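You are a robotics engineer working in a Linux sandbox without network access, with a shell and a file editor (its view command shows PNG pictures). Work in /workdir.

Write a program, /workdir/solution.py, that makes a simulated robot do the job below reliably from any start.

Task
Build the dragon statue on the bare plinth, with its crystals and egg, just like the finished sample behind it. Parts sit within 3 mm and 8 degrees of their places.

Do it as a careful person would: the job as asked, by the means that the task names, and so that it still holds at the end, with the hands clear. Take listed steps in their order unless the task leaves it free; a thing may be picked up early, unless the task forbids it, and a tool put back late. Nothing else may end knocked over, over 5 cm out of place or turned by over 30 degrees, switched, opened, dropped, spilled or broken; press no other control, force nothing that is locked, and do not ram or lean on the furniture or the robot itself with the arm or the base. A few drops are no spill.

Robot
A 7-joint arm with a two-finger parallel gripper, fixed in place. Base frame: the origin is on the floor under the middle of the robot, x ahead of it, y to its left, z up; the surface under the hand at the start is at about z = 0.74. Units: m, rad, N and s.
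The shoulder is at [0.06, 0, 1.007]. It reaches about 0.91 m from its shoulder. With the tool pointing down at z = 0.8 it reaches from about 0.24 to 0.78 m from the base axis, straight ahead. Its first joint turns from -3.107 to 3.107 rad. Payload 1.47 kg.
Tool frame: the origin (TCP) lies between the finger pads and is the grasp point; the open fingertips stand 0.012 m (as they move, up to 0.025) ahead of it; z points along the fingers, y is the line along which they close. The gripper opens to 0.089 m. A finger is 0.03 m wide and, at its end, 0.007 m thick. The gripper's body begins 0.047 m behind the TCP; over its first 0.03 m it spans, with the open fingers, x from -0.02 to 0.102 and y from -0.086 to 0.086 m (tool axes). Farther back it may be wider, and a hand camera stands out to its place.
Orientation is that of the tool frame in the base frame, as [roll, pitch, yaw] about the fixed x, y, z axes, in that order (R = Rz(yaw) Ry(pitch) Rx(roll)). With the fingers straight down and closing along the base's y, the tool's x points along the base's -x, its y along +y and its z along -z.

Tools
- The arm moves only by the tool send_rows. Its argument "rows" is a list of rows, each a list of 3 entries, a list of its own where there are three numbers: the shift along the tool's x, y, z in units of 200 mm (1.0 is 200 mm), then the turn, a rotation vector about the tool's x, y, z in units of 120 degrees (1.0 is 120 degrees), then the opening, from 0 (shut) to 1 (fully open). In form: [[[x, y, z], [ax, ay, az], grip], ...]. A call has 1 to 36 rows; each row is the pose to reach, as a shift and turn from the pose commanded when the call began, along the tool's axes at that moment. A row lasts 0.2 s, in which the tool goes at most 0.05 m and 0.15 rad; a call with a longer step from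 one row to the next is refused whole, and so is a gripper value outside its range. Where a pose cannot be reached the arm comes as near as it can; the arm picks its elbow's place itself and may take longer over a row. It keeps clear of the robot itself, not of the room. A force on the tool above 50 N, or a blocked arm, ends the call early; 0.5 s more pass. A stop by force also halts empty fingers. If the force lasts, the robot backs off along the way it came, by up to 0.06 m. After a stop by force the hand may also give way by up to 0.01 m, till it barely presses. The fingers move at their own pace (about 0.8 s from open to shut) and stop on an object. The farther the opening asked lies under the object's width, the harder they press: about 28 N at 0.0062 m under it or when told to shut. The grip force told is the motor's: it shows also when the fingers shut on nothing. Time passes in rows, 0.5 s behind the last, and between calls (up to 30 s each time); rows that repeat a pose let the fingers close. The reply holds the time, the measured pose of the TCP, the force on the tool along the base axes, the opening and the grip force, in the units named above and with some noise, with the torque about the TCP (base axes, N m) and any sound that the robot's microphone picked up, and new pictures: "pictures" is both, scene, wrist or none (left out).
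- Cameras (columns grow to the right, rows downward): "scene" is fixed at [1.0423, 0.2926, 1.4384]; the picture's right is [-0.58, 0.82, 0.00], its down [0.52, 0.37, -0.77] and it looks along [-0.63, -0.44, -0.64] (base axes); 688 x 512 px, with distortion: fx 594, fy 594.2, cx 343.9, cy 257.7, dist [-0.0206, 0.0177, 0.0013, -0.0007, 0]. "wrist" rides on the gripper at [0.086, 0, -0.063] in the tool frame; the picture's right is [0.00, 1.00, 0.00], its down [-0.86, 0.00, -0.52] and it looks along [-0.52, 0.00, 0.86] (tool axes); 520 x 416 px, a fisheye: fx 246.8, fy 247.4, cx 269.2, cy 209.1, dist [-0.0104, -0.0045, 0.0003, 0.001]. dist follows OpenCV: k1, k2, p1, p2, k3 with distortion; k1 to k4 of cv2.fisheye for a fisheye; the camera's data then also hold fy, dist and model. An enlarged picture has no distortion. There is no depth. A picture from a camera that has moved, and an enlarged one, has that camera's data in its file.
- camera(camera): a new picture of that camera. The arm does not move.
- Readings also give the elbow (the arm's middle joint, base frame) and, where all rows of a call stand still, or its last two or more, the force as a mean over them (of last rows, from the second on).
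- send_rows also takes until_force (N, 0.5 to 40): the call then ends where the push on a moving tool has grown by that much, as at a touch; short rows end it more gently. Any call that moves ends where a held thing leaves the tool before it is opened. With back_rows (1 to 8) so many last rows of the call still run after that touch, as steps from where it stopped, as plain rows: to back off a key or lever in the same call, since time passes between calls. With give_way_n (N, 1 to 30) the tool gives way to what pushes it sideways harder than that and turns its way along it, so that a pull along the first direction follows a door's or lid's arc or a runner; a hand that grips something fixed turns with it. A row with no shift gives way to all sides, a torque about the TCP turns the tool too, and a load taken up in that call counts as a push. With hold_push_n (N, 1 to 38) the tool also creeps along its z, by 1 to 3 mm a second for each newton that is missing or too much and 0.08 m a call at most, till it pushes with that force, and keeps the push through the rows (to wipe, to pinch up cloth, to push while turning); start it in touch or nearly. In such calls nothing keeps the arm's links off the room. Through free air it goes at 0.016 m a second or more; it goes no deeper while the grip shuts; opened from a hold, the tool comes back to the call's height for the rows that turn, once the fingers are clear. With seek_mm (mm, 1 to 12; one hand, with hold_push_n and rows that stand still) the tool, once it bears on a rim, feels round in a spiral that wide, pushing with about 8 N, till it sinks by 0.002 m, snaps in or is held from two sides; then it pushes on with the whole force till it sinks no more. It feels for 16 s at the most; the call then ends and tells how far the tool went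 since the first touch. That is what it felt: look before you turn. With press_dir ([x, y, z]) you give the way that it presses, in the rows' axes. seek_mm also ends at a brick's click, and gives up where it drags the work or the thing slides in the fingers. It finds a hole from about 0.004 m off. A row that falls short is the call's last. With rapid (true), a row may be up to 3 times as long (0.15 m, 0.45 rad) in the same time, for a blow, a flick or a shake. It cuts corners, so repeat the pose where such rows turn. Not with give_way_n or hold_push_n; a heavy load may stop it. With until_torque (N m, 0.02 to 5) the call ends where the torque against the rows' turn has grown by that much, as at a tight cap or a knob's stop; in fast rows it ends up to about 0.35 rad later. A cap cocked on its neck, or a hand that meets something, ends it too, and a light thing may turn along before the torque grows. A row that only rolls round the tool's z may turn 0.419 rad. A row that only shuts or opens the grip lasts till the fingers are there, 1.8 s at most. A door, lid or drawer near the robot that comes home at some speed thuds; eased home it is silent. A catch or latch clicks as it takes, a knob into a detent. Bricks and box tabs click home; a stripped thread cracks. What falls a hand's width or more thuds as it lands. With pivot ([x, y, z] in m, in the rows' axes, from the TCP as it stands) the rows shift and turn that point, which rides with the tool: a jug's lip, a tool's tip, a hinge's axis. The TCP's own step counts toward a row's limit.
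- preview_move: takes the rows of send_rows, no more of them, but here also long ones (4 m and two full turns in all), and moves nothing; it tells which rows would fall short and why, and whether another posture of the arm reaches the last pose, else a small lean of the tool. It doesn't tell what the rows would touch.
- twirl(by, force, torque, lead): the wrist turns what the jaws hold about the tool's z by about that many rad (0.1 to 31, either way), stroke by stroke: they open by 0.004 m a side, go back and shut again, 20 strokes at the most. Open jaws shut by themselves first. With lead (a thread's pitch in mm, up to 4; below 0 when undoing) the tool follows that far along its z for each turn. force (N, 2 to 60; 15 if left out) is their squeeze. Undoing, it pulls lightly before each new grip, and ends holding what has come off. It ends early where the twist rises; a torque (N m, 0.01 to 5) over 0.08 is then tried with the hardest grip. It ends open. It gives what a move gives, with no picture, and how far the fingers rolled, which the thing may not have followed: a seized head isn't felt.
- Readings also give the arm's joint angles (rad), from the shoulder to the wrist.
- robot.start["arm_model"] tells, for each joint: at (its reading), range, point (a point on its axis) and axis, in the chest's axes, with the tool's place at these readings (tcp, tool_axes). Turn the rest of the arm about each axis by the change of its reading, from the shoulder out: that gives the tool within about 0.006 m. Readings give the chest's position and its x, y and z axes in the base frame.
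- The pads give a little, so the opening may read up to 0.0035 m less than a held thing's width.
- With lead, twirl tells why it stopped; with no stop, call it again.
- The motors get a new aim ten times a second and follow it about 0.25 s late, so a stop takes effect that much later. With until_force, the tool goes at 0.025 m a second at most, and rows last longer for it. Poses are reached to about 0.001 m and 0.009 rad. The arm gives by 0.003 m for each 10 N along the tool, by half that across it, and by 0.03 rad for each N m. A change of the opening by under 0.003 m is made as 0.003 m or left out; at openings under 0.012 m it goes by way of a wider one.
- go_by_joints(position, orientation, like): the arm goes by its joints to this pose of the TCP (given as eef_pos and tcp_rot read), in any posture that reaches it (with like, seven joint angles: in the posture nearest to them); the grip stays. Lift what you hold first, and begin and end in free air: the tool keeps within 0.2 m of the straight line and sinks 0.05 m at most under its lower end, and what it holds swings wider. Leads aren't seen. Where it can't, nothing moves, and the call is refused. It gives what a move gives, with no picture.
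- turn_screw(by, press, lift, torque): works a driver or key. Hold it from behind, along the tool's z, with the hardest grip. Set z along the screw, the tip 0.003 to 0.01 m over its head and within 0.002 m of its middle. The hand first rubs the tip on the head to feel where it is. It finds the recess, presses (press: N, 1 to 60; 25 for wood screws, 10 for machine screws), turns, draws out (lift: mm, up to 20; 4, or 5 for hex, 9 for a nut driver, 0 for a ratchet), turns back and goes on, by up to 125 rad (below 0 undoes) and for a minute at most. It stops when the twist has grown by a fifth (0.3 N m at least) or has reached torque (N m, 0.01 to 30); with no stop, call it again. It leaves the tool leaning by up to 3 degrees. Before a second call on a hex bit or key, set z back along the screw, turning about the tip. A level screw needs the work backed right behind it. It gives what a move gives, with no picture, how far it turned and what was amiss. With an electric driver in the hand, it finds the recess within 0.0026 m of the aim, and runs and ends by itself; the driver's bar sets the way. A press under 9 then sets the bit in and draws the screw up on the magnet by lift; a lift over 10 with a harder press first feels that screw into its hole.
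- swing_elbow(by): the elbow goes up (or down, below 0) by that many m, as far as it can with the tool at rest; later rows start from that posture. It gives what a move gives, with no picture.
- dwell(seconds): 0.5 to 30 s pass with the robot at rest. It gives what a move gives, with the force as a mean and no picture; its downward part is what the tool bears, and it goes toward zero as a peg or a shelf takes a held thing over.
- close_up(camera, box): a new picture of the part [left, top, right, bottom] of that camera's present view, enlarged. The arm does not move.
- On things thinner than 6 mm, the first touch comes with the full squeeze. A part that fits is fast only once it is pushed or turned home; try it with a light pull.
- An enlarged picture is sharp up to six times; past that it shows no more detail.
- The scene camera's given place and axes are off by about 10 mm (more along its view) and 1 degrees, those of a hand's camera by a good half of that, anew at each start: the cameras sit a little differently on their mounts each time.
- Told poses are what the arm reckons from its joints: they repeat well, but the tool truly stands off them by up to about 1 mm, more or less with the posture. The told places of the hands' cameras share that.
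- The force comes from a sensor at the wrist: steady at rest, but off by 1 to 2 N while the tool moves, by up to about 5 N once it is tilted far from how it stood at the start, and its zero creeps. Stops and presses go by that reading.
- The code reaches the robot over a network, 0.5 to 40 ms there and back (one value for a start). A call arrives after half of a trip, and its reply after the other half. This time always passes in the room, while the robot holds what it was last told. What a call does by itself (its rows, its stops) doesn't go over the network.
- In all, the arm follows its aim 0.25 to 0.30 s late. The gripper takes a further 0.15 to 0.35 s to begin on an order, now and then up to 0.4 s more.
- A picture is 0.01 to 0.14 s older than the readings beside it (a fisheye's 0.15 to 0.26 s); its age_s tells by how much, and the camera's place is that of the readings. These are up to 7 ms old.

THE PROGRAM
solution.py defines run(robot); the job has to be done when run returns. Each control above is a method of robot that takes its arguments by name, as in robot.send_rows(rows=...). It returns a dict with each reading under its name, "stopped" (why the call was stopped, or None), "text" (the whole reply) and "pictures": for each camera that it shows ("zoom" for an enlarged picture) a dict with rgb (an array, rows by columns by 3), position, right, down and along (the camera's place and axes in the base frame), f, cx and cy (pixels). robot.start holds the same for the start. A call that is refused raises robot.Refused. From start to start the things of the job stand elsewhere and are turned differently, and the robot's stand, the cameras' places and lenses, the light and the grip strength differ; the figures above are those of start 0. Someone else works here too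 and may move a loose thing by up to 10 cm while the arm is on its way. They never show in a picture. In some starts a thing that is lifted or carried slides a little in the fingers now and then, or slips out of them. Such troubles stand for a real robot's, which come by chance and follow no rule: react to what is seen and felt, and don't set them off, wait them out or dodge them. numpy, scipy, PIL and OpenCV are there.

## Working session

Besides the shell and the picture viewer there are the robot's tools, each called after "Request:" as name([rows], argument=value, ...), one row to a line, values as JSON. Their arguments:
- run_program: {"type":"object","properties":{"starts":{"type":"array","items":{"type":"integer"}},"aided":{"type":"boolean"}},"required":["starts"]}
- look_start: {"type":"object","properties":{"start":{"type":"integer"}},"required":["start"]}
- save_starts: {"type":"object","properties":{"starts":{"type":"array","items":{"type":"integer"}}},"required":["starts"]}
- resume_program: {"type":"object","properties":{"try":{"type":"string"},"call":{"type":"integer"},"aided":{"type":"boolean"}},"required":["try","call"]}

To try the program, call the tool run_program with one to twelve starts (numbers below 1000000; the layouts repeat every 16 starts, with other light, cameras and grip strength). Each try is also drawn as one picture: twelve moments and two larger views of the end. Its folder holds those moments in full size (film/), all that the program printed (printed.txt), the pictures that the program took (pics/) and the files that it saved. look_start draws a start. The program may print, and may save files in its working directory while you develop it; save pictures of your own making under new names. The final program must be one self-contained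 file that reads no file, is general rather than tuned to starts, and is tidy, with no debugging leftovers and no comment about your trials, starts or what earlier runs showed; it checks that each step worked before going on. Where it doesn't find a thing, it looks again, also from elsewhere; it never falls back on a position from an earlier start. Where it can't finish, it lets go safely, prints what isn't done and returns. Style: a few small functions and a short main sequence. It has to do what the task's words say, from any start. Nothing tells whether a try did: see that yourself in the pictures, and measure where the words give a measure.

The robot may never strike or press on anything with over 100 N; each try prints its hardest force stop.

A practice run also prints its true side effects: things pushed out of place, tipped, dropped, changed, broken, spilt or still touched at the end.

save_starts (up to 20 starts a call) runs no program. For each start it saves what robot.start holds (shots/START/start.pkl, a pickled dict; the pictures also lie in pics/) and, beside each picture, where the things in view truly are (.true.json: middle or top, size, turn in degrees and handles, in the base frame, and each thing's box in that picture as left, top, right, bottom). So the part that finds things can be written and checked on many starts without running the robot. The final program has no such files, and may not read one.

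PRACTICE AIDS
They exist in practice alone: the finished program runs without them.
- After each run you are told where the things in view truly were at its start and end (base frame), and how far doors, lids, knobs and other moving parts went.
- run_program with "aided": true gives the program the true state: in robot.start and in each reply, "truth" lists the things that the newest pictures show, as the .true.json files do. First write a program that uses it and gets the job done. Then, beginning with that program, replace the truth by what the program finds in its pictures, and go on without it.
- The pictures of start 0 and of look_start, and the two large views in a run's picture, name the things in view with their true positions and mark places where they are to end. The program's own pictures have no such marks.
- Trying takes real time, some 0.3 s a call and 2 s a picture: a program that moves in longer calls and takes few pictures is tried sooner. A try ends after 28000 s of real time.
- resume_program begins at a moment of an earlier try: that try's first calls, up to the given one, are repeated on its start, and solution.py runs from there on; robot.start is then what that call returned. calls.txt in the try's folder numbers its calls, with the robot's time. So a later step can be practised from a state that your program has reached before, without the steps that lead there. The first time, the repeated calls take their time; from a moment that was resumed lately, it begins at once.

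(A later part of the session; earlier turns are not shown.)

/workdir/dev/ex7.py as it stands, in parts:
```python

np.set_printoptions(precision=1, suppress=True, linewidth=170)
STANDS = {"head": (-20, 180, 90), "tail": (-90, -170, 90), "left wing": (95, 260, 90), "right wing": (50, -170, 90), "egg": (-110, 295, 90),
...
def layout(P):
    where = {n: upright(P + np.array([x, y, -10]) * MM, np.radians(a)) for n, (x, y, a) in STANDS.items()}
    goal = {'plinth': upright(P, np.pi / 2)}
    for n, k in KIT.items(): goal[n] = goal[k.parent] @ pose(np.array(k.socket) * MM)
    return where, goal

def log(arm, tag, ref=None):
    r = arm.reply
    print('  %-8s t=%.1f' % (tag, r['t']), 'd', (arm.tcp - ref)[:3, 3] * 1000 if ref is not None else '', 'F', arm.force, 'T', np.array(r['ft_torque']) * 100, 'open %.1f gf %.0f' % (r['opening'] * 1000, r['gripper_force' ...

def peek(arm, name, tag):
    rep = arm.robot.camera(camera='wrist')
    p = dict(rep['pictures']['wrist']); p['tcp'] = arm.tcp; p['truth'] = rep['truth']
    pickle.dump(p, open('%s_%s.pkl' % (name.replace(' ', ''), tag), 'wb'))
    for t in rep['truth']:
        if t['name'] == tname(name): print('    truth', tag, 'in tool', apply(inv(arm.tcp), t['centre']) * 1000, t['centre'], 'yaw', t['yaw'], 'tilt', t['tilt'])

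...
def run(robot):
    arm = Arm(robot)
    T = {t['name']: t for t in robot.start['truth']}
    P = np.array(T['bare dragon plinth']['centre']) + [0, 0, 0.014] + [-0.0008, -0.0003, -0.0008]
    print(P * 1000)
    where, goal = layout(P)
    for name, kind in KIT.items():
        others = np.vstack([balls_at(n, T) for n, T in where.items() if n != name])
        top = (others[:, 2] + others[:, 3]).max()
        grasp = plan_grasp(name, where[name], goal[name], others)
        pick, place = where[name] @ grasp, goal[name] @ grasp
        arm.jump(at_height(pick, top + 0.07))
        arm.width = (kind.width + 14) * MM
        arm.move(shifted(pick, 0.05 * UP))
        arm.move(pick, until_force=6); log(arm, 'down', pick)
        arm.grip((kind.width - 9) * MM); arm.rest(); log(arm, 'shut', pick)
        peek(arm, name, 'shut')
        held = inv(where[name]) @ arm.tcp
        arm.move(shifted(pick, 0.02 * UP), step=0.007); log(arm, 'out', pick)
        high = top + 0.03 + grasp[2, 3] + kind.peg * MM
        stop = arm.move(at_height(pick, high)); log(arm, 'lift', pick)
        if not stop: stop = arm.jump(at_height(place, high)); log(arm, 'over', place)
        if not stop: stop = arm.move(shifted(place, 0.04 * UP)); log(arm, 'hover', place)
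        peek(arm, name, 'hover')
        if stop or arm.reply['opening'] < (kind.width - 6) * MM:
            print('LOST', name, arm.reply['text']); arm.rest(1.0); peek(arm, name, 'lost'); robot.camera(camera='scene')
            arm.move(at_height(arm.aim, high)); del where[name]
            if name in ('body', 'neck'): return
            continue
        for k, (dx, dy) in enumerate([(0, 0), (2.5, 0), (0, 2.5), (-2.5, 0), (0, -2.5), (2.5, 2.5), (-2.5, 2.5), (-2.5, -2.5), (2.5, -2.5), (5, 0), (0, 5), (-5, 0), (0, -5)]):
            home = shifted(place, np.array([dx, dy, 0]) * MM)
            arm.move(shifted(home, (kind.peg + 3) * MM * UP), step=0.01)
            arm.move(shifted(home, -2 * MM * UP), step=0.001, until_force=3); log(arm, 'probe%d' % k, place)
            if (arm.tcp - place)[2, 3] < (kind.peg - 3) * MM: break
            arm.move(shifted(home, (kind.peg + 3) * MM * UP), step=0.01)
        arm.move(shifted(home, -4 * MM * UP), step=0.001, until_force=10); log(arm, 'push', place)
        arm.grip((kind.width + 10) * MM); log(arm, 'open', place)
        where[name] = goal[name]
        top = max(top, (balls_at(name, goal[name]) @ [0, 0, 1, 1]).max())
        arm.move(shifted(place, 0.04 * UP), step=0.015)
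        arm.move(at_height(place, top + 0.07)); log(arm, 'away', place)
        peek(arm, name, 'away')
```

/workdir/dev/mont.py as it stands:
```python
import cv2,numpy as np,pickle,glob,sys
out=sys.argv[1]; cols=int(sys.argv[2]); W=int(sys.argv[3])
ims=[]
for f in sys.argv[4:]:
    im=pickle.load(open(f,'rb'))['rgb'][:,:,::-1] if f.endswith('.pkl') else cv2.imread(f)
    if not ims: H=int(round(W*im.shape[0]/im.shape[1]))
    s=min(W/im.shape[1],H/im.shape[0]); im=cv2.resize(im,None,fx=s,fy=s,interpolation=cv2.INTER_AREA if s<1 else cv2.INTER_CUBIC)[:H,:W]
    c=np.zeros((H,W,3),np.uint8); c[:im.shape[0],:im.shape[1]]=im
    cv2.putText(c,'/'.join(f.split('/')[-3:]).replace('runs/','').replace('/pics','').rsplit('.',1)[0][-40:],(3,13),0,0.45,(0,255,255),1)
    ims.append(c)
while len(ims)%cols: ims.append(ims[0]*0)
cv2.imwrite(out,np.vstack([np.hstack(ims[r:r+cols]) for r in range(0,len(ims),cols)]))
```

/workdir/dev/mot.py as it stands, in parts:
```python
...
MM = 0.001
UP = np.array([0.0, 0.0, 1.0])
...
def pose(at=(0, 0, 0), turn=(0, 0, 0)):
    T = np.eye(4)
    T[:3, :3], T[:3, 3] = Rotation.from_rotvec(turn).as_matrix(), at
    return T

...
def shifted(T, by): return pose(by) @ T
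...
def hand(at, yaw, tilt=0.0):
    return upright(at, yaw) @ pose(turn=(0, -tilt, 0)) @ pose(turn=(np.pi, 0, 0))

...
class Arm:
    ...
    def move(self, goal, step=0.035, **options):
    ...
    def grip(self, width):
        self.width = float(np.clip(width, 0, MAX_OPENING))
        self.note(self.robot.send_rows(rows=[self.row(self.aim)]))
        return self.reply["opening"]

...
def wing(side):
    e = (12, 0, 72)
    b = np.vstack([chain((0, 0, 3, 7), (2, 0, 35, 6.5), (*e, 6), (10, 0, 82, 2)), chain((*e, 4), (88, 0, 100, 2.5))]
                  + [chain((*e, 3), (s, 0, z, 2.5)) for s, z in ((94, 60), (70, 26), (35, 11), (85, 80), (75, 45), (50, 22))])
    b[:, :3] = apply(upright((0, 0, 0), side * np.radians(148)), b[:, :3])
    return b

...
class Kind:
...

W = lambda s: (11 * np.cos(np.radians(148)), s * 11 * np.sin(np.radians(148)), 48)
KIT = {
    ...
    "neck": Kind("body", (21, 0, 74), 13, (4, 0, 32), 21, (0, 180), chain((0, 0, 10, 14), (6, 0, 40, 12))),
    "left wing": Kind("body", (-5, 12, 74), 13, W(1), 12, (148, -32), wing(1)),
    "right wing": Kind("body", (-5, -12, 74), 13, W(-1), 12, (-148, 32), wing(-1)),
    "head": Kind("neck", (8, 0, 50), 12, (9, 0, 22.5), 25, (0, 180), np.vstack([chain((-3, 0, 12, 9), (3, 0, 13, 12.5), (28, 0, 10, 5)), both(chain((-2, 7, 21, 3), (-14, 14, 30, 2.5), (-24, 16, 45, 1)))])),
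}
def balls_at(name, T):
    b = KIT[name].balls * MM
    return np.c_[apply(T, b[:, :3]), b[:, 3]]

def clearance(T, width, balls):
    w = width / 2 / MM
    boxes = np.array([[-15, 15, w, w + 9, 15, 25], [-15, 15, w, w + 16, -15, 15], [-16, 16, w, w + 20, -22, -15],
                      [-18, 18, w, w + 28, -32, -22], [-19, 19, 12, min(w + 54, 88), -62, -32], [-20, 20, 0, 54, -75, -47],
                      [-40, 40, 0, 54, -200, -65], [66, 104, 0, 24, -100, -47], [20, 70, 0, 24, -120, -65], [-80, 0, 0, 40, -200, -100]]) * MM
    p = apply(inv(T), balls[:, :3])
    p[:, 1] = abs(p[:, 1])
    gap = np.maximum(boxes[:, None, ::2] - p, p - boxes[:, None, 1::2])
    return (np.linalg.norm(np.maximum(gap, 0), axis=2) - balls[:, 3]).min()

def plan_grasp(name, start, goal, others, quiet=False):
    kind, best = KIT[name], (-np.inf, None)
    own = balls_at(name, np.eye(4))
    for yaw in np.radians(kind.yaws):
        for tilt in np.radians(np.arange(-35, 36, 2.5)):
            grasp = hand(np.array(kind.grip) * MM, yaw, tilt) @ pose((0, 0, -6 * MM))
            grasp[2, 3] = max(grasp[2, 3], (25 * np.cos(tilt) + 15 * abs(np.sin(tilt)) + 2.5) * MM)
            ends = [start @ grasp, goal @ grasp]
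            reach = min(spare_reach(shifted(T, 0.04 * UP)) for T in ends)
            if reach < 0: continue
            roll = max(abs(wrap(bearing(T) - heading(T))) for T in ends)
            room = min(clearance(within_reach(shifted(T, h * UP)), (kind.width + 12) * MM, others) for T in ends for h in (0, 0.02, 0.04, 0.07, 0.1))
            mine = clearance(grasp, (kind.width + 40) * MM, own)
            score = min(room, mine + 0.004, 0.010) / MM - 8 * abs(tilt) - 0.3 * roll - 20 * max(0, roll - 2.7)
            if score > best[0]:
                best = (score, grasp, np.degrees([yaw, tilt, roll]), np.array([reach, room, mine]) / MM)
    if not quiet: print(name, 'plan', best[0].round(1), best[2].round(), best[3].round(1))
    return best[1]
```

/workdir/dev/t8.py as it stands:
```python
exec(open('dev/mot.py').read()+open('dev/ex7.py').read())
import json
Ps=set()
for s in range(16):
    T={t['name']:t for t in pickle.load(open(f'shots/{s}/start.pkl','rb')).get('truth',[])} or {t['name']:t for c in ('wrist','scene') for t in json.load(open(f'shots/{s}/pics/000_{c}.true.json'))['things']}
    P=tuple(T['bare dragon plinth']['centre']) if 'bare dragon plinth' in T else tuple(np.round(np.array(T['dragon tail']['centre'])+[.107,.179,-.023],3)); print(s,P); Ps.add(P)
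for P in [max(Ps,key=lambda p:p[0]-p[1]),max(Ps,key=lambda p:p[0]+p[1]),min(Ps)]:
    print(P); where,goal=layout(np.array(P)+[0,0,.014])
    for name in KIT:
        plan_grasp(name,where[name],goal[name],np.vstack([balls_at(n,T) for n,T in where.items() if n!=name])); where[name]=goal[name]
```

```bash
cd /workdir; cat > dev/t9.py <<'EOF'
exec(open('dev/mot.py').read().replace("return (np.linalg.norm(np.maximum(gap, 0), axis=2) - balls[:, 3]).min()","return (np.linalg.norm(np.maximum(gap, 0), axis=2) - balls[:, 3]).min(1)")+open('dev/ex7.py').read())
where,goal=layout(np.array([.64,-.19,.784]))
others=np.vstack([balls_at(n,goal[n]) for n in ('left wing','neck','body')])
own=balls_at('right wing',np.eye(4))
for s,z in ((11,48),(11,56),(14,56),(14,62),(16,66),(20,68)):
  for yaw,tilt in ((-148,0),(-148,10),(-148,20),(32,0),(32,-10),(32,-20)):
    g=hand(np.array([s*np.cos(np.radians(148)),-s*np.sin(np.radians(148)),z])*MM,np.radians(yaw),np.radians(tilt))@pose((0,0,-6*MM))
    print(s,z,yaw,tilt,np.min([clearance(shifted(goal['right wing']@g,h*UP),.020,others) for h in (0,.01,.02,.04)],0)*1000,'own %.1f'%(clearance(g,.05,own).min()*1000))
EOF
python3 dev/t9.py; python3 dev/mont.py v/a.png 3 640 runs/006_start4/grip_*.pkl; ls runs/006_start4/grip_*
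```

```text
11 48 -148 0 [ 1.9 -0.8 -3.3 -3.7 -2.6 14.8 31.6 77.5 51.8 69.3] own -1.5
11 48 -148 10 [ 3.7 -2.8 -5.8 -4.8 -2.5 14.2 31.9 72.  45.9 67.2] own 10.8
11 48 -148 20 [ 5.8 -4.4 -6.1 -6.  -2.  12.4 30.4 67.1 40.3 65.4] own 11.3
11 48 32 0 [ 1.9 -0.8 -3.3 -3.7 -2.6 14.8 31.6 48.7 35.4 69.3] own 10.3
11 48 32 -10 [ 3.7 -2.8 -5.8 -4.8 -2.5 14.2 31.9 45.1 33.2 68.4] own 10.8
11 48 32 -20 [ 5.8 -4.4 -6.1 -6.  -2.  12.4 30.4 38.1 33.5 65.8] own 11.3
11 56 -148 0 [ 2.  -0.8 -1.4  0.4  4.7 22.3 39.1 79.4 57.6 76.8] own 6.5
11 56 -148 10 [ 3.9 -1.9 -4.1 -2.   4.9 22.  39.4 75.2 52.7 75. ] own 15.1
11 56 -148 20 [ 5.6 -3.1 -4.9 -3.1  5.  20.  38.  71.5 47.8 73. ] own 15.9
11 56 32 0 [ 2.  -0.8 -1.4  0.4  4.7 22.3 39.1 52.2 43.3 76.8] own 15.0
11 56 32 -10 [ 3.9 -1.9 -4.1 -2.   4.9 22.  39.4 52.  40.7 76.4] own 15.1
11 56 32 -20 [ 5.6 -3.1 -4.9 -3.1  5.  20.  38.  44.  39.7 73.5] own 15.9
14 56 -148 0 [ 4.7  2.   1.3  2.8  4.7 22.3 39.1 81.9 59.  76.8] own 6.5
14 56 -148 10 [ 6.5  0.1 -3.  -2.   4.5 21.5 38.9 77.4 54.2 74.5] own 14.8
14 56 -148 20 [ 8.4 -1.6 -4.9 -3.3  3.9 18.9 36.9 73.4 48.7 71.9] own 15.1
14 56 32 0 [ 4.7  2.   1.3  2.8  4.7 22.3 39.1 49.6 43.3 76.8] own 14.5
14 56 32 -10 [ 6.5  0.1 -3.  -2.   4.5 21.5 38.9 50.7 39.9 76.4] own 14.8
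14 56 32 -20 [ 8.4 -1.6 -4.9 -3.3  3.9 18.9 36.9 42.2 38.1 72.9] own 15.1
14 62 -148 0 [ 4.7  2.   4.1  7.1 10.4 27.9 44.7 83.7 63.4 82.4] own 12.5
14 62 -148 10 [ 6.5  0.8 -0.4  2.5 10.1 27.3 44.6 80.1 59.3 80.4] own 18.6
14 62 -148 20 [ 8.5 -0.6 -3.5 -0.4  9.6 24.6 42.6 76.9 54.4 77.6] own 18.6
14 62 32 0 [ 4.7  2.   4.1  7.1 10.4 27.9 44.7 53.  49.3 82.4] own 18.6
14 62 32 -10 [ 6.5  0.8 -0.4  2.5 10.1 27.3 44.6 54.1 45.7 82.1] own 18.6
14 62 32 -20 [ 8.5 -0.6 -3.5 -0.4  9.6 24.6 42.6 47.1 43.3 78.8] own 18.6
16 66 -148 0 [ 6.6  3.8  7.7 11.6 14.  31.6 48.4 86.6 67.3 86.1] own 16.5
16 66 -148 10 [ 8.4  2.7  3.3  6.6 13.6 30.8 48.  83.4 63.8 84. ] own 18.6
16 66 -148 20 [10.3  1.2 -0.9  2.6 12.6 27.6 45.6 80.5 58.8 80.6] own 18.7
16 66 32 0 [ 6.6  3.8  7.7 11.6 14.  31.6 48.4 54.  53.3 86.1] own 18.7
16 66 32 -10 [ 8.4  2.7  3.3  6.6 13.6 30.8 48.  53.9 49.3 85.6] own 18.6
16 66 32 -20 [10.3  1.2 -0.9  2.6 12.6 27.6 45.6 49.4 46.  82.5] own 18.7
20 68 -148 0 [10.2  7.5 12.2 15.4 15.9 33.5 50.3 90.4 70.5 88. ] own 18.5
20 68 -148 10 [12.   6.5  7.7  9.9 14.8 32.  49.3 87.2 67.5 85.3] own 18.8
20 68 -148 20 [13.9  4.7  3.5  4.4 13.4 28.2 46.2 84.1 62.  81.2] own 18.8
20 68 32 0 [10.2  7.5 12.2 15.4 15.9 33.5 50.3 52.5 55.2 88.2] own 18.7
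20 68 32 -10 [12.   6.5  7.7  9.9 14.8 32.  49.3 51.4 50.6 87. ] own 18.8
20 68 32 -20 [13.9  4.7  3.5  4.4 13.4 28.2 46.2 49.3 46.4 84. ] own 18.8
runs/006_start4/grip_1.pkl
runs/006_start4/grip_10.pkl
runs/006_start4/grip_3.pkl
runs/006_start4/grip_side.pkl
```

View /workdir/v/a.png

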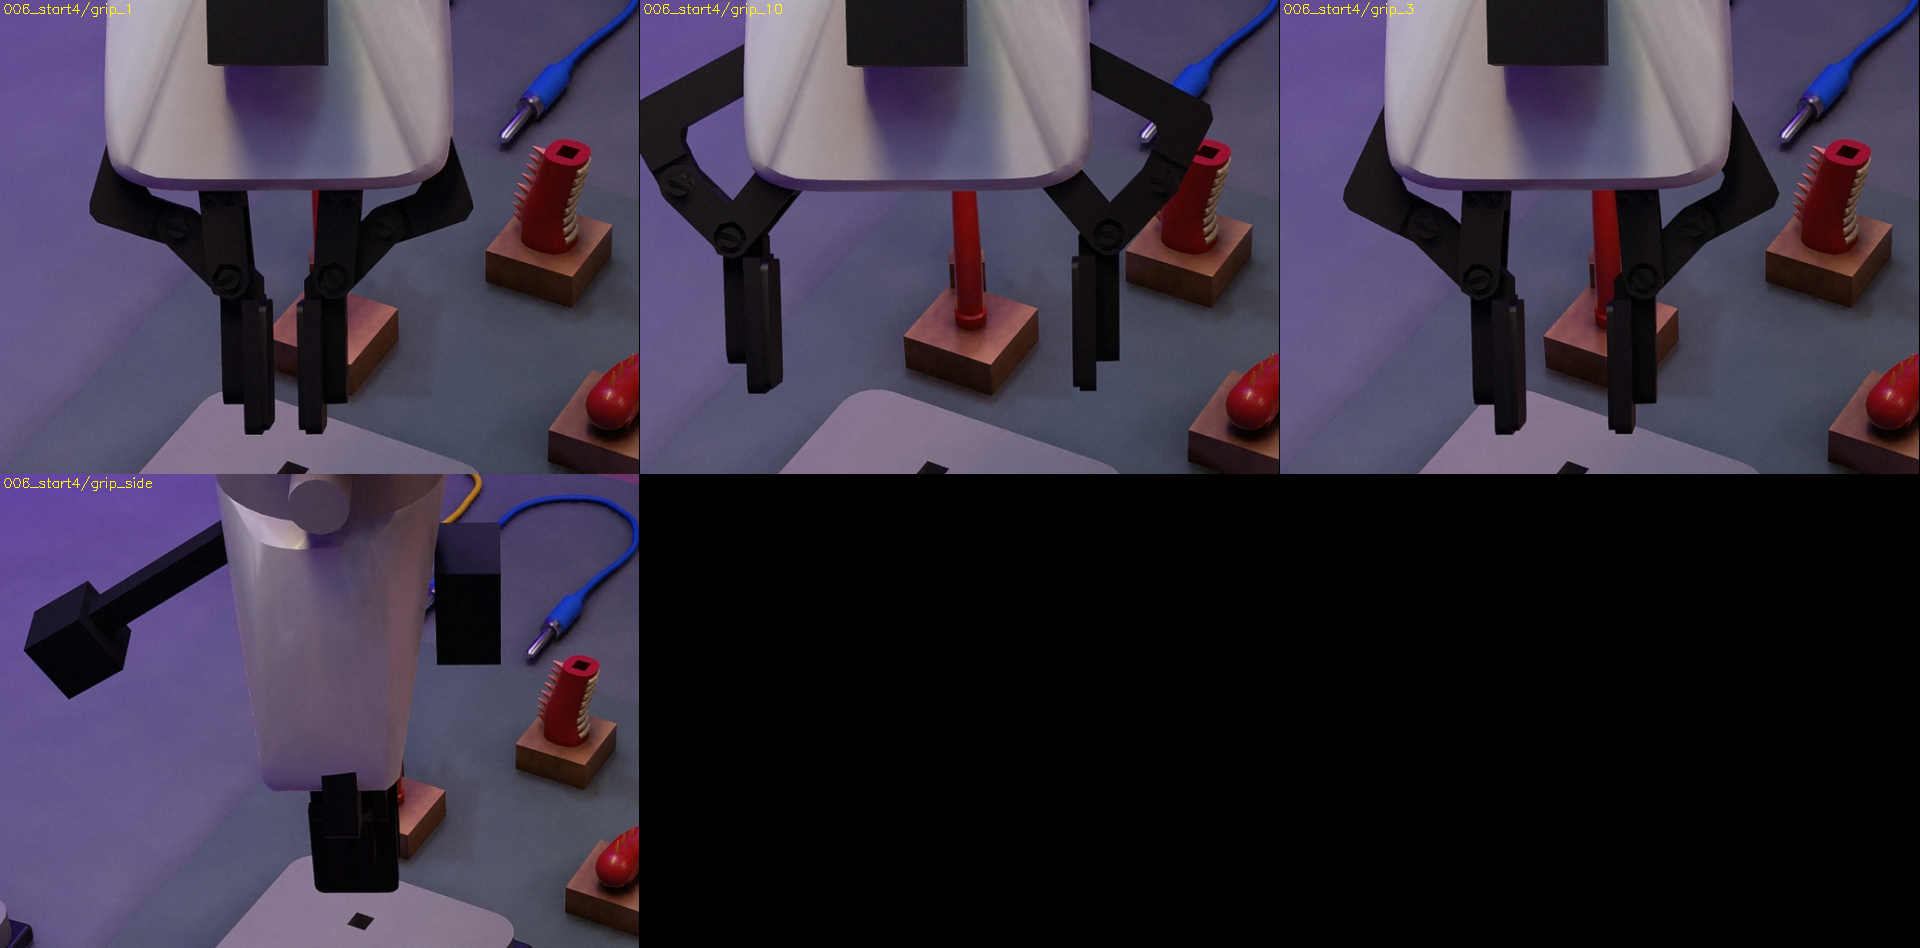

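```bash
cd /workdir; python3 - <<'EOF'
s=open('dev/mot.py').read()
s=s.replace("W = lambda s: (11 * np.cos(np.radians(148)), s * 11 * np.sin(np.radians(148)), 48)","W = lambda s: (13 * np.cos(np.radians(148)), s * 13 * np.sin(np.radians(148)), 54)")
a='''    "left wing": Kind("body", (-5, 12, 74), 13, W(1), 12, (148, -32), wing(1)),\n'''
b='''    "right wing": Kind("body", (-5, -12, 74), 13, W(-1), 12, (-148, 32), wing(-1)),\n'''
s=s.replace(a+b,b+a).replace("(kind.width + 12) * MM, others","(kind.width + 8) * MM, others")
open('dev/mot.py','w').write(s)
s=open('dev/ex7.py').read()
s=s.replace("arm.grip((kind.width + 10) * MM)","arm.grip((kind.width + 7) * MM)")
s=s.replace("""    P = np.array(T['bare dragon plinth']['centre']) + [0, 0, 0.014] + [-0.0008, -0.0003, -0.0008]""","""    P = np.array(T['dragon tail']['centre']) + [.107, .179, -.009] + [-0.0008, -0.0003, -0.0008]""")
open('dev/ex7.py','w').write(s)
EOF
python3 dev/t8.py | tail -30; cat dev/mot.py dev/ex7.py > solution.py
```

```text
(np.float64(0.69), np.float64(-0.19), np.float64(0.77))
tail plan 9.6 [180.   0.  69.] [21.6 26.  17.3]
egg plan 9.4 [  0.   0. 107.] [94.6 30.4 20. ]
short crystal plan 9.9 [270.   0.  11.] [78.8 10.7 17.5]
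tall crystal plan 9.4 [270.   2.  43.] [ 7.  37.1 11.3]
body plan 9.5 [180.   0.  92.] [32.9 15.3 14.6]
neck plan 6.8 [180.  20.  76.] [ 6.4 11.5 16.7]
right wing plan 6.6 [-148.   22.   41.] [ 6.9 21.5 14.3]
left wing plan -1.0 [-32.   7.  76.] [ 2.5  0.5 10.9]
head plan 8.8 [180.   0.  90.] [16.2  9.3 17.7]
(np.float64(0.69), np.float64(-0.14), np.float64(0.77))
tail plan 9.6 [180.   0.  73.] [37.5 26.  17.3]
egg plan 9.5 [  0.   0. 102.] [107.1  30.4  20. ]
short crystal plan 9.9 [270.   0.  14.] [69.  10.7 17.5]
tall crystal plan 9.8 [270.   0.  40.] [31.2 33.  11.3]
body plan 9.5 [180.   0.  97.] [44.7 15.3 14.6]
neck plan 8.2 [180.  10.  80.] [ 3.7 12.6 16.7]
right wing plan 7.7 [-148.   15.   45.] [ 0.8 21.7 13.7]
left wing plan -1.6 [-32.  10.  72.] [ 5.7  0.2 10. ]
head plan 8.8 [180.   0.  95.] [25.3  9.3 17.7]
(0.54, -0.19, 0.77)
tail plan 9.7 [180.   0.  64.] [157.2  26.   17.3]
egg plan 9.4 [  0.   0. 112.] [233.3  30.4  20. ]
short crystal plan 9.9 [270.   0.  14.] [224.1  10.7  17.5]
tall crystal plan 9.7 [270.   0.  52.] [99.  33.  11.3]
body plan 9.5 [180.   0.  92.] [171.1  15.3  14.6]
neck plan 9.3 [  0.   0. 135.] [50.9 12.1 16.6]
right wing plan 9.5 [-148.    2.   36.] [59.7 18.5  7.8]
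left wing plan -0.2 [-32.   2.  82.] [135.9   0.6  12.4]
head plan 8.8 [180.   0.  90.] [149.3   9.3  17.7]
```

Request:
run_program(starts=[0,9], aided=true)

```text
start 0: the program ran to its end; ended at 284 s after 199 calls; force stops 0; side effects: none; picture: runs/009_start0/film.png
truly, at the start (base frame, m): dragon body middle [0.535, 0.062, 0.803], turned -90.0 degrees; dragon tail middle [0.533, -0.319, 0.793], turned -90.0 degrees; tall crystal middle [0.53, -0.43, 0.799], turned -90.0 degrees; short crystal middle [0.63, 0.15, 0.788], turned -90.0 degrees; dragon egg middle [0.53, 0.155, 0.785], turned -90.0 degrees; right dragon wing middle [0.712, -0.346, 0.817], turned -90.0 degrees; left dragon wing middle [0.713, 0.084, 0.817], turned -90.0 degrees; dragon neck middle [0.628, -0.41, 0.792], turned 0.0 degrees; dragon head middle [0.62, 0.046, 0.79], turned -90.0 degrees; bare dragon plinth middle [0.64, -0.14, 0.77], turned -90.0 degrees; figurine board middle [0.62, -0.14, 0.764], turned -90.0 degrees
truly, at the end (base frame, m): dragon body middle [0.65, -0.138, 0.813], turned -90.0 degrees; dragon tail middle [0.634, -0.216, 0.803], turned -88.0 degrees; tall crystal middle [0.678, -0.062, 0.809], turned -90.0 degrees; short crystal middle [0.602, -0.062, 0.798], turned -90.0 degrees; dragon egg middle [0.594, -0.128, 0.795], turned -90.0 degrees; right dragon wing middle [0.686, -0.184, 0.899], turned -90.0 degrees; left dragon wing middle [0.542, -0.203, 0.778], turned -99.0 degrees; dragon neck middle [0.65, -0.117, 0.876], turned -90.0 degrees; dragon head middle [0.65, -0.106, 0.924], turned -90.0 degrees; bare dragon plinth middle [0.64, -0.14, 0.77], turned -90.0 degrees; figurine board middle [0.62, -0.14, 0.764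], turned -90.0 degrees; sample dragon statue middle [0.908, 0.025, 0.841], turned -105.0 degrees
 far along as the tool got 
  push     t=251.7 d [ 1.8 -3.8 12.6] F [ 0.  -0.1  2.1] T [5. 0. 1.] open 12.1 gf 24 stopped in row 9: the force on the tool changed by as much as was asked; the commanded pose now lies on the row's line, as far along as the tool got 
  open     t=253.1 d [ 1.1 -2.9 11.4] F [0.  0.1 0.2] T [1. 0. 1.] open 18.7 gf 0  
  away     t=255.2 d [  1.1   2.2 111.2] F [ 0.1 -0.1 -0.1] T [ 4.  3. -1.] open 18.7 gf 0  
    truth away in tool [-100.4  -49.3  246. ] [0.542, -0.203, 0.778] yaw -99.0 tilt 116
head plan 8.8 [180.   0.  95.] [72.2  9.3 17.7]
  down     t=263.8 d [-0.2  0.   0.2] F [ 0.3 -0.1  0.2] T [2. 6. 1.] open 38.7 gf 0  
  shut     t=266.5 d [0.1 0.  0.3] F [0.2 0.  0.4] T [2. 1. 0.] open 24.0 gf 27  
    truth shut in tool [ 2.7  0.3 11. ] [0.619, 0.046, 0.791] yaw -90.0 tilt 1
  out      t=267.7 d [-0.4  0.2 20.2] F [0.1 0.2 0. ] T [-1.  3. -1.] open 24.0 gf 28  
  lift     t=269.5 d [ -0.7  -0.1 228. ] F [ 0.  -0.4 -0.6] T [ 7. -1.  1.] open 24.0 gf 28  
  over     t=271.4 d [-0.1  0.7 94.8] F [-0.2  0.2  0. ] T [-1. -2.  1.] open 24.0 gf 27  
  hover    t=273.2 d [ 0.4  0.1 39.3] F [0.1 0.1 0.1] T [-1.  1.  0.] open 24.0 gf 27  
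    truth hover in tool [ 2.8 -0.4 12. ] [0.65, -0.105, 0.963] yaw -90.0 tilt 0
  probe0   t=278.7 d [0.4 0.  0.3] F [-0.2 -0.2  0.8] T [ 2. -2.  0.] open 24.0 gf 27 stopped in row 18: the force on the tool changed by as much as was asked; the commanded pose now lies on the row's line, as far along as the tool got 
   resync [0.8 0.1 4.3] t: 280.3
eef_pos: [0.65, -0.1022, 0.936]
tcp_rot: [-3.14, 0.0, -1.571]
ft_force: [-1.1, 0.8, 5.8]
ft_torque: [-0.03, 0.08, -0.03]
opening: 0.024
gripper_force: 26.9
joint angles: [-0.141, 0.461, -0.038, 1.515, 0.019, 1.164, 1.388]
elbow: [0.2348, -0.0269, 1.2459]
joints allow a turn about the tool's
  push     t=280.3 d [0.8 0.1 0.3] F [-1.1  0.8  5.8] T [-3.  8. -3.] open 24.0 gf 27  
  open     t=281.9 d [0.6 0.  0.1] F [ 0.1 -0.1  0.1] T [ 4.  2. -1.] open 32.3 gf 0  
   resync [-0.9 -0.2 -4.1] t: 283.1
eef_pos: [0.6483, -0.1025, 0.9716]
tcp_rot: [3.14, 0.002, -1.571]
ft_force: [-0.1, 0.0, 0.0]
ft_torque: [0.01, -0.02, -0.01]
opening: 0.0323
gripper_force: 0.0
joint angles: [-0.14, 0.438, -0.042, 1.445, 0.021, 1.26, 1.386]
elbow: [0.23, -0.0261, 1.25]
joints allow a turn about the tool's z
  away     t=284.2 d [ 0.2  0.1 93.7] F [ 0.  -0.1  0.3] T [3. 0. 0.] open 32.3 gf 0  
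    truth away in tool [  4.   -0.8 105.4] [0.65, -0.106, 0.924] yaw -90.0 tilt 0

start 9: the program ran to its end; ended at 242 s after 162 calls; force stops 0; side effects: none; picture: runs/009_start9/film.png
truly, at the start (base frame, m): dragon body middle [0.585, 0.012, 0.803], turned -90.0 degrees; dragon tail middle [0.583, -0.369, 0.793], turned -90.0 degrees; tall crystal middle [0.58, -0.48, 0.799], turned -90.0 degrees; short crystal middle [0.68, 0.1, 0.788], turned -90.0 degrees; dragon egg middle [0.58, 0.105, 0.785], turned -90.0 degrees; right dragon wing middle [0.762, -0.396, 0.817], turned -90.0 degrees; left dragon wing middle [0.763, 0.034, 0.817], turned -90.0 degrees; dragon neck middle [0.678, -0.46, 0.792], turned 0.0 degrees; dragon head middle [0.67, -0.004, 0.79], turned -90.0 degrees
truly, at the end (base frame, m): dragon body middle [0.7, -0.188, 0.813], turned -90.0 degrees; dragon tail middle [0.684, -0.266, 0.803], turned -87.0 degrees; tall crystal middle [0.728, -0.112, 0.809], turned -90.0 degrees; short crystal middle [0.652, -0.112, 0.798], turned -90.0 degrees; dragon egg middle [0.644, -0.178, 0.795], turned -90.0 degrees; right dragon wing middle [0.736, -0.234, 0.899], turned -90.0 degrees; left dragon wing middle [0.664, -0.234, 0.899], turned -90.0 degrees; dragon neck middle [0.7, -0.167, 0.876], turned -90.0 degrees; dragon head middle [0.7, -0.155, 0.924], turned -90.0 degrees; bare dragon plinth middle [0.69, -0.19, 0.77], turned -90.0 degrees; figurine board middle [0.67, -0.19, 0.764], turned -90.0 degrees; sample dragon statue middle [0.955, -0.091, 0.841], turned -82.0 degrees
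22  
    truth hover in tool [-29.8   2.   11.6] [0.667, -0.232, 0.942] yaw -89.0 tilt 1
  probe0   t=207.5 d [-0.2 -0.  -0.2] F [-0.2  0.   1.9] T [3. 3. 1.] open 11.9 gf 22  
  push     t=208.7 d [ 0.1 -0.2 -0.4] F [-0.7 -0.1  4.3] T [8. 1. 0.] open 11.9 gf 22  
  open     t=210.2 d [-0.1 -0.2 -0.5] F [-0.1 -0.1  0. ] T [ 1. -3. -1.] open 19.1 gf 0  
  away     t=212.7 d [  0.    0.2 112.6] F [0.1 0.  0.7] T [0. 1. 0.] open 19.1 gf 0  
    truth away in tool [-48.3   0.4 125.5] [0.664, -0.234, 0.899] yaw -90.0 tilt 5
head plan 8.8 [180.   0.  90.] [17.2  9.3 17.7]
  down     t=221.2 d [-0.2  0.1  0. ] F [-0.1  0.   0.2] T [ 1. -3.  0.] open 39.2 gf 0  
  shut     t=223.9 d [0.1 0.3 0.1] F [0.  0.2 0.1] T [-4. -3.  0.] open 24.1 gf 27  
    truth shut in tool [ 4.   0.3 10.8] [0.669, -0.005, 0.791] yaw -90.0 tilt 1
  out      t=225.0 d [-0.2  0.2 20.4] F [ 0.   0.  -0.1] T [ 1.  0. -1.] open 24.1 gf 27  
  lift     t=226.9 d [ -0.1  -0.6 228.9] F [ 0.1 -0.1  0.5] T [3. 0. 0.] open 24.1 gf 27  
  over     t=228.3 d [-0.3  0.  94.9] F [0.  0.3 0.1] T [-4. -2.  0.] open 24.1 gf 26  
  hover    t=230.0 d [-0.1  0.2 38.7] F [-0.1  0.1  0.1] T [ 0. -2.  0.] open 24.1 gf 27  
    truth hover in tool [ 3.9  0.1 11.4] [0.699, -0.156, 0.963] yaw -90.0 tilt 1
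  probe0   t=236.5 d [0.2 0.1 0.1] F [-0.2 -0.3  0.9] T [ 1.  0. -1.] open 24.1 gf 27 stopped in row 18: the force on the tool changed by as much as was asked; the commanded pose now lies on the row's line, as far along as the tool got 
   resync [0.8 0.3 4.1] t: 238.1
eef_pos: [0.7, -0.152, 0.9358]
tcp_rot: [-3.138, -0.002, -1.572]
ft_force: [-0.9, 0.4, 5.5]
ft_torque: [-0.05, 0.09, -0.02]
opening: 0.0241
gripper_force: 27.0
joint angles: [-0.213, 0.707, -0.031, 1.126, 0.021, 1.306, 1.33]
elbow: [0.285, -0.05, 1.1958]
joints allow a turn about the tool's
  push     t=238.1 d [0.8 0.3 0.1] F [-0.9  0.4  5.5] T [-5.  9. -2.] open 24.1 gf 27  
  open     t=239.6 d [0.6 0.4 0.1] F [0.3 0.1 0.1] T [0. 4. 0.] open 32.4 gf 0  
   resync [-0.4 -0.2 -4.2] t: 240.9
eef_pos: [0.6988, -0.1525, 0.9715]
tcp_rot: [-3.142, 0.0, -1.573]
ft_force: [0.0, 0.0, 0.5]
ft_torque: [0.01, -0.01, 0.0]
opening: 0.0324
gripper_force: 0.2
joint angles: [-0.215, 0.707, -0.035, 1.021, 0.023, 1.412, 1.326]
elbow: [0.285, -0.0511, 1.1959]
joints allow a turn about the tool's
  away     t=241.8 d [-0.5 -0.1 94.1] F [-0.1  0.2 -0.4] T [-1. -2.  0.] open 32.4 gf 0  
    truth away in tool [  1.9   0.  105.8] [0.7, -0.155, 0.924] yaw -90.0 tilt 0
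```

```bash
cd /workdir; cat > dev/log.sh <<'EOF'
#!/bin/bash
grep -vE '^(eef_pos|tcp_rot|ft_force|ft_torque|opening|gripper_force|joint|elbow|chest)|resync' "$1/printed.txt" | sed -E 's/stopped in row ([0-9]+): the force on the tool changed.*/STOP\1/' 
EOF
chmod +x dev/log.sh; dev/log.sh runs/009_start0 | grep -vE '^  (out|over|lift|open|away) ' | cut -c1-140
```

```text
[ 639.2 -140.3  783.2]
tail plan 9.6 [180.   0.  72.] [85.4 26.  17.3]
  down     t=6.9 d [ 0.3 -0.2  0.2] F [-0.1 -0.2  0.1] T [ 2. -2.  1.] open 33.7 gf 0  
  shut     t=9.1 d [ 0.3 -0.1  0.3] F [ 0.2 -0.1  0.2] T [3. 5. 1.] open 20.0 gf 22  
    truth shut in tool [22.6 16.5  8. ] [0.533, -0.32, 0.793] yaw -88.0 tilt 0
  hover    t=15.6 d [-0.2 -0.4 40.6] F [-0.2 -0.2 -0.1] T [ 5. -2.  0.] open 20.0 gf 22  
    truth hover in tool [22.3 16.   7.3] [0.633, -0.216, 0.844] yaw -88.0 tilt 0
  probe0   t=21.3 d [0.2 0.2 0.1] F [ 0.  -0.3  0.6] T [5. 2. 2.] open 20.0 gf 21 STOP19
  push     t=22.9 d [ 0.4  0.2 -0.2] F [-2.7  0.6  6.6] T [ 3. 19. -3.] open 20.0 gf 22  
    truth away in tool [ 22.7  14.6 142.2] [0.634, -0.216, 0.803] yaw -88.0 tilt 0
egg plan 9.5 [  0.   0. 104.] [155.9  30.4  20. ]
  down     t=34.5 d [-0.4 -0.3  0.8] F [-0.2  0.   0.1] T [-1. -2.  0.] open 39.6 gf 0  
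  shut     t=37.3 d [0.4 0.1 0.8] F [1.9 0.9 0. ] T [  8. -12.  -1.] open 25.5 gf 27  
    truth shut in tool [ 0.1 -0.6 17. ] [0.529, 0.155, 0.785] yaw -90.0 tilt 0
  hover    t=42.7 d [ 0.2 -0.1 40.2] F [ 0.  -0.4 -0.3] T [ 9. -1.  0.] open 25.5 gf 28  
    truth hover in tool [ 0.4  0.6 17.4] [0.594, -0.128, 0.834] yaw -90.0 tilt 1
  probe0   t=48.2 d [0.7 0.1 1. ] F [-0.2 -0.3  0.7] T [ 4. -1.  0.] open 25.5 gf 27 STOP18
  push     t=50.3 d [0.8 0.  0.9] F [-0.9 -0.3  1.1] T [ 5. -5.  1.] open 25.5 gf 27 STOP6
    truth away in tool [  0.7   1.4 149.1] [0.594, -0.128, 0.795] yaw -90.0 tilt 0
short crystal plan 9.9 [270.   0.  15.] [117.9  10.7  17.5]
  down     t=62.6 d [0.1 0.1 0.1] F [ 0.1 -0.2  0. ] T [ 4.  4. -1.] open 32.8 gf 0  
  shut     t=64.8 d [0.1 0.1 0.3] F [-0.2 -0.1  0.3] T [ 1.  2. -1.] open 18.5 gf 20  
    truth shut in tool [ 0.7 -0.2 14.5] [0.63, 0.15, 0.788] yaw -90.0 tilt 0
  hover    t=70.2 d [ 0.1 -0.  40.4] F [ 0.1 -0.3 -0.2] T [6. 2. 0.] open 18.5 gf 20  
    truth hover in tool [ 0.7 -0.3 14.6] [0.602, -0.062, 0.838] yaw -90.0 tilt 0
  probe0   t=75.6 d [ 0.1 -0.1  0.1] F [ 0.  -0.2  0.4] T [4. 2. 0.] open 18.5 gf 20 STOP18
  push     t=77.2 d [ 0.2 -0.1 -0.2] F [-3.9  0.4  7.5] T [0. 8. 3.] open 18.5 gf 20  
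    truth away in tool [  0.5  -0.6 146.4] [0.602, -0.062, 0.798] yaw -90.0 tilt 0
tall crystal plan 9.8 [270.   0.  43.] [69.  33.  11.3]
  down     t=87.4 d [ 0.2  0.  -0.4] F [ 0.  -0.3  0. ] T [5. 0. 1.] open 33.2 gf 0  
  shut     t=89.6 d [ 0.2  0.  -0.5] F [0.2 0.  0.5] T [1. 3. 0.] open 18.5 gf 19  
    truth shut in tool [ 0.6 -0.3 11.7] [0.53, -0.43, 0.799] yaw -90.0 tilt 0
  hover    t=95.0 d [ 0.4 -0.8 39.5] F [-0.2 -0.3 -0.5] T [ 8. -4. -1.] open 18.5 gf 19  
    truth hover in tool [ 0.4 -0.1 11.7] [0.678, -0.063, 0.849] yaw -90.0 tilt 0
  probe0   t=101.2 d [ 0.4 -0.1 -0.8] F [-0.4  0.   1.3] T [ 1. -5. -1.] open 18.5 gf 19  
  push     t=102.4 d [ 0.6 -0.1 -0.9] F [-2.   0.2  5.1] T [ 1.  6. -2.] open 18.5 gf 18  
    truth away in tool [  0.8   0.2 136.7] [0.678, -0.062, 0.809] yaw -90.0 tilt 0
body plan 9.5 [180.   0.  98.] [93.1 15.3 14.6]
  down     t=113.4 d [-0.4 -0.4  0.4] F [-0.1 -0.1  0.2] T [ 3. -1.  0.] open 62.0 gf 0  
  shut     t=115.8 d [-0.2 -0.4  0.8] F [ 0.9 -0.4  0.7] T [ 9. -2.  0.] open 48.4 gf 24  
    truth shut in tool [ 3.3  0.1 36. ] [0.534, 0.062, 0.804] yaw -90.0 tilt 0
  hover    t=121.1 d [ 0.7 -0.2 40.2] F [-0.2 -0.4 -2. ] T [ 9. -4.  0.] open 48.4 gf 24  
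    truth hover in tool [ 3.5  0.1 36.4] [0.65, -0.138, 0.853] yaw -90.0 tilt 0
  probe0   t=127.3 d [0.3 0.  0.9] F [ 0.  -0.5 -1.7] T [9. 0. 0.] open 48.4 gf 24 STOP21
  push     t=128.9 d [0.6 0.  0.6] F [-1.3  0.7  5.5] T [10. 18. -2.] open 48.4 gf 24  
    truth away in tool [  3.8  -1.2 131.8] [0.65, -0.138, 0.813] yaw -90.0 tilt 0
neck plan 9.2 [  0.   0. 144.] [ 7.9 12.1 16.6]
  down     t=139.2 d [0.2 0.  0.2] F [ 0.   0.1 -0.1] T [-1.  0.  0.] open 34.3 gf 0  
  shut     t=141.8 d [ 0.2 -0.1  0.4] F [ 0.  -0.1  0.3] T [ 5. -3.  0.] open 22.0 gf 25  
    truth shut in tool [-2.6  0.5 18.6] [0.628, -0.41, 0.793] yaw 0.0 tilt 0
  hover    t=151.0 d [-0.4  0.2 39.3] F [-0.1 -0.3 -0.4] T [ 7. -2. -2.] open 22.0 gf 25  
    truth hover in tool [-2.9  0.2 18.5] [0.649, -0.118, 0.916] yaw -90.0 tilt 0
  probe0   t=156.8 d [0.3 0.2 0.4] F [ 0.  -0.1  0.6] T [5. 2. 0.] open 22.0 gf 25 STOP19
  push     t=158.3 d [0.8 0.3 0.4] F [-1.6  0.2  6.4] T [ 7. 16. -2.] open 22.0 gf 25  
    truth away in tool [ -0.8   0.5 102.4] [0.65, -0.117, 0.876] yaw -90.0 tilt 0
right wing plan 9.4 [-148.    2.   44.] [ 0.1 18.5  7.8]
  down     t=169.9 d [-0.4  0.   0.7] F [-0.1  0.   0. ] T [2. 0. 0.] open 27.5 gf 0  
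  shut     t=172.3 d [-0.4  0.   0.7] F [-0.1 -0.4  0.2] T [ 5.  1. -1.] open 12.1 gf 22  
    truth shut in tool [29.4  0.7 18.1] [0.711, -0.347, 0.817] yaw -89.0 tilt 1
  hover    t=177.5 d [ 0.   0.1 41.1] F [-0.3 -0.3  0.4] T [ 6. -4.  0.] open 12.1 gf 22  
    truth hover in tool [29.7  0.2 17.7] [0.684, -0.182, 0.942] yaw -89.0 tilt 1
  probe0   t=183.2 d [0.1 0.  0.5] F [ 0.  -0.2  0.5] T [4. 0. 0.] open 12.1 gf 21 STOP19
  push     t=184.8 d [0.8 0.1 0.3] F [-0.8  0.1  5.5] T [10. 13.  0.] open 12.1 gf 22  
    truth away in tool [ 27.4  -0.1 131. ] [0.686, -0.184, 0.899] yaw -90.0 tilt 5
left wing plan -0.1 [-32.   2.  73.] [33.8  0.6 12.4]
  down     t=195.8 d [ 0.4 -0.3  0.6] F [-0.3 -0.5  0.3] T [ 8. -4. -1.] open 26.0 gf 0  
  shut     t=198.2 d [ 0.3 -0.3  0.4] F [-0.4 -0.3  0. ] T [ 5. -5. -1.] open 12.1 gf 25  
    truth shut in tool [-28.9   0.5  14.3] [0.713, 0.084, 0.818] yaw -89.0 tilt 0
  hover    t=204.2 d [ 0.2 -0.1 40.8] F [ 0.  -0.2  0.1] T [ 5. -1. -1.] open 12.1 gf 24  
    truth hover in tool [-30.    1.3  17.6] [0.616, -0.182, 0.939] yaw -89.0 tilt 5
  probe0   t=207.4 d [ 0.1 -0.2 12.8] F [-0.1 -0.4  0.6] T [ 6. -3.  0.] open 12.1 gf 24 STOP7
  probe1   t=210.8 d [ 2.4  0.  13.1] F [-0.2 -0.4  0.5] T [ 9. -4. -1.] open 12.1 gf 24 STOP7
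  probe2   t=214.2 d [ 0.6  2.5 13. ] F [-0.3  0.   0.6] T [5. 0. 0.] open 12.1 gf 25 STOP7
  probe3   t=217.7 d [-1.9  0.8 13. ] F [ 0.  -0.2  0.1] T [ 4. -1.  0.] open 12.1 gf 25 STOP7
  probe4   t=221.2 d [ 0.4 -2.  12.9] F [-0.1 -0.3  0.6] T [ 4. -5. -1.] open 12.1 gf 24 STOP7
  probe5   t=224.6 d [ 3.2  3.3 13.2] F [-0.2  0.   0.3] T [ 2. -2.  1.] open 12.1 gf 24 STOP7
  probe6   t=228.0 d [-1.6  3.3 12.9] F [-0.2 -0.3  0.7] T [ 5. -3. -1.] open 12.1 gf 25 STOP7
  probe7   t=231.5 d [-1.5 -1.  12.6] F [ 0.  -0.2  0.5] T [3. 0. 0.] open 12.1 gf 25 STOP7
  probe8   t=235.0 d [ 3.4 -1.5 13. ] F [ 0.2 -0.2  0.6] T [ 4. -1.  0.] open 12.1 gf 24 STOP7
  probe9   t=238.4 d [ 5.9  1.2 12.9] F [-0.1 -0.2  0.6] T [ 4. -5.  0.] open 12.1 gf 25 STOP7
  probe10  t=241.9 d [ 1.1  6.1 13. ] F [-0.2 -0.5  0.9] T [ 5. -3.  0.] open 12.1 gf 25 STOP7
  probe11  t=245.2 d [-3.7  1.9 12.9] F [-0.1 -0.2  0.6] T [5. 1. 0.] open 12.1 gf 25 STOP6
  probe12  t=248.7 d [ 1.  -3.6 12.8] F [-0.3 -0.2  0.6] T [ 4. -4.  0.] open 12.1 gf 25 STOP7
  push     t=251.7 d [ 1.8 -3.8 12.6] F [ 0.  -0.1  2.1] T [5. 0. 1.] open 12.1 gf 24 STOP9
    truth away in tool [-100.4  -49.3  246. ] [0.542, -0.203, 0.778] yaw -99.0 tilt 116
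head plan 8.8 [180.   0.  95.] [72.2  9.3 17.7]
  down     t=263.8 d [-0.2  0.   0.2] F [ 0.3 -0.1  0.2] T [2. 6. 1.] open 38.7 gf 0  
  shut     t=266.5 d [0.1 0.  0.3] F [0.2 0.  0.4] T [2. 1. 0.] open 24.0 gf 27  
    truth shut in tool [ 2.7  0.3 11. ] [0.619, 0.046, 0.791] yaw -90.0 tilt 1
  hover    t=273.2 d [ 0.4  0.1 39.3] F [0.1 0.1 0.1] T [-1.  1.  0.] open 24.0 gf 27  
    truth hover in tool [ 2.8 -0.4 12. ] [0.65, -0.105, 0.963] yaw -90.0 tilt 0
  probe0   t=278.7 d [0.4 0.  0.3] F [-0.2 -0.2  0.8] T [ 2. -2.  0.] open 24.0 gf 27 STOP18
  push     t=280.3 d [0.8 0.1 0.3] F [-1.1  0.8  5.8] T [-3.  8. -3.] open 24.0 gf 27  
    truth away in tool [  4.   -0.8 105.4] [0.65, -0.106, 0.924] yaw -90.0 tilt 0
```

View /workdir/runs/009_start9/film.png

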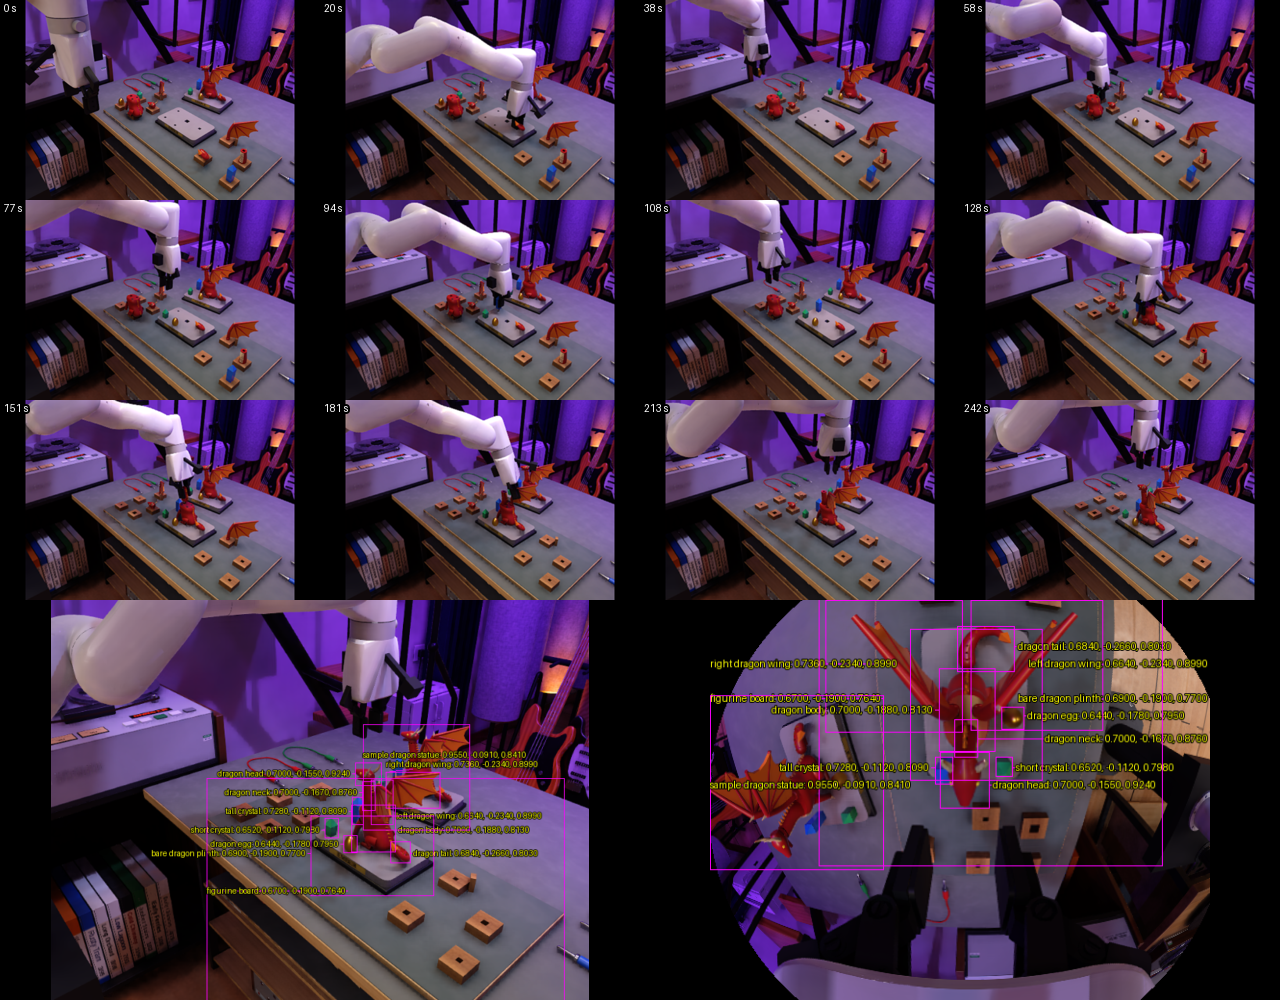

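```bash
cd /workdir; python3 - <<'EOF'
s=open('dev/ex7.py').read()
s=s.replace("np.set_printoptions(","import builtins\ndef print(*a): builtins.print(*a, file=open('log.txt', 'a'))\nnp.set_printoptions(")
s=s.replace("arm.move(shifted(home, -4 * MM * UP), step=0.001, until_force=10); log(arm, 'push', place)","arm.move(shifted(home, -2 * MM * UP), step=0.001); log(arm, 'push', place)")
s=s.replace("log(arm, 'lift', pick)","log(arm, 'lift', pick); peek(arm, name, 'lift')")
s=s.replace("        peek(arm, name, 'shut')\n","        peek(arm, name, 'shut')\n")
s=s.replace("log(arm, 'away', place)\n        peek(arm, name, 'away')","log(arm, 'away', place)")
open('dev/ex7.py','w').write(s)
EOF
sed -i 's#"$1/printed.txt"#"$1/log.txt"#' dev/log.sh; cat dev/mot.py dev/ex7.py > solution.py
```

```text
(no output)
```

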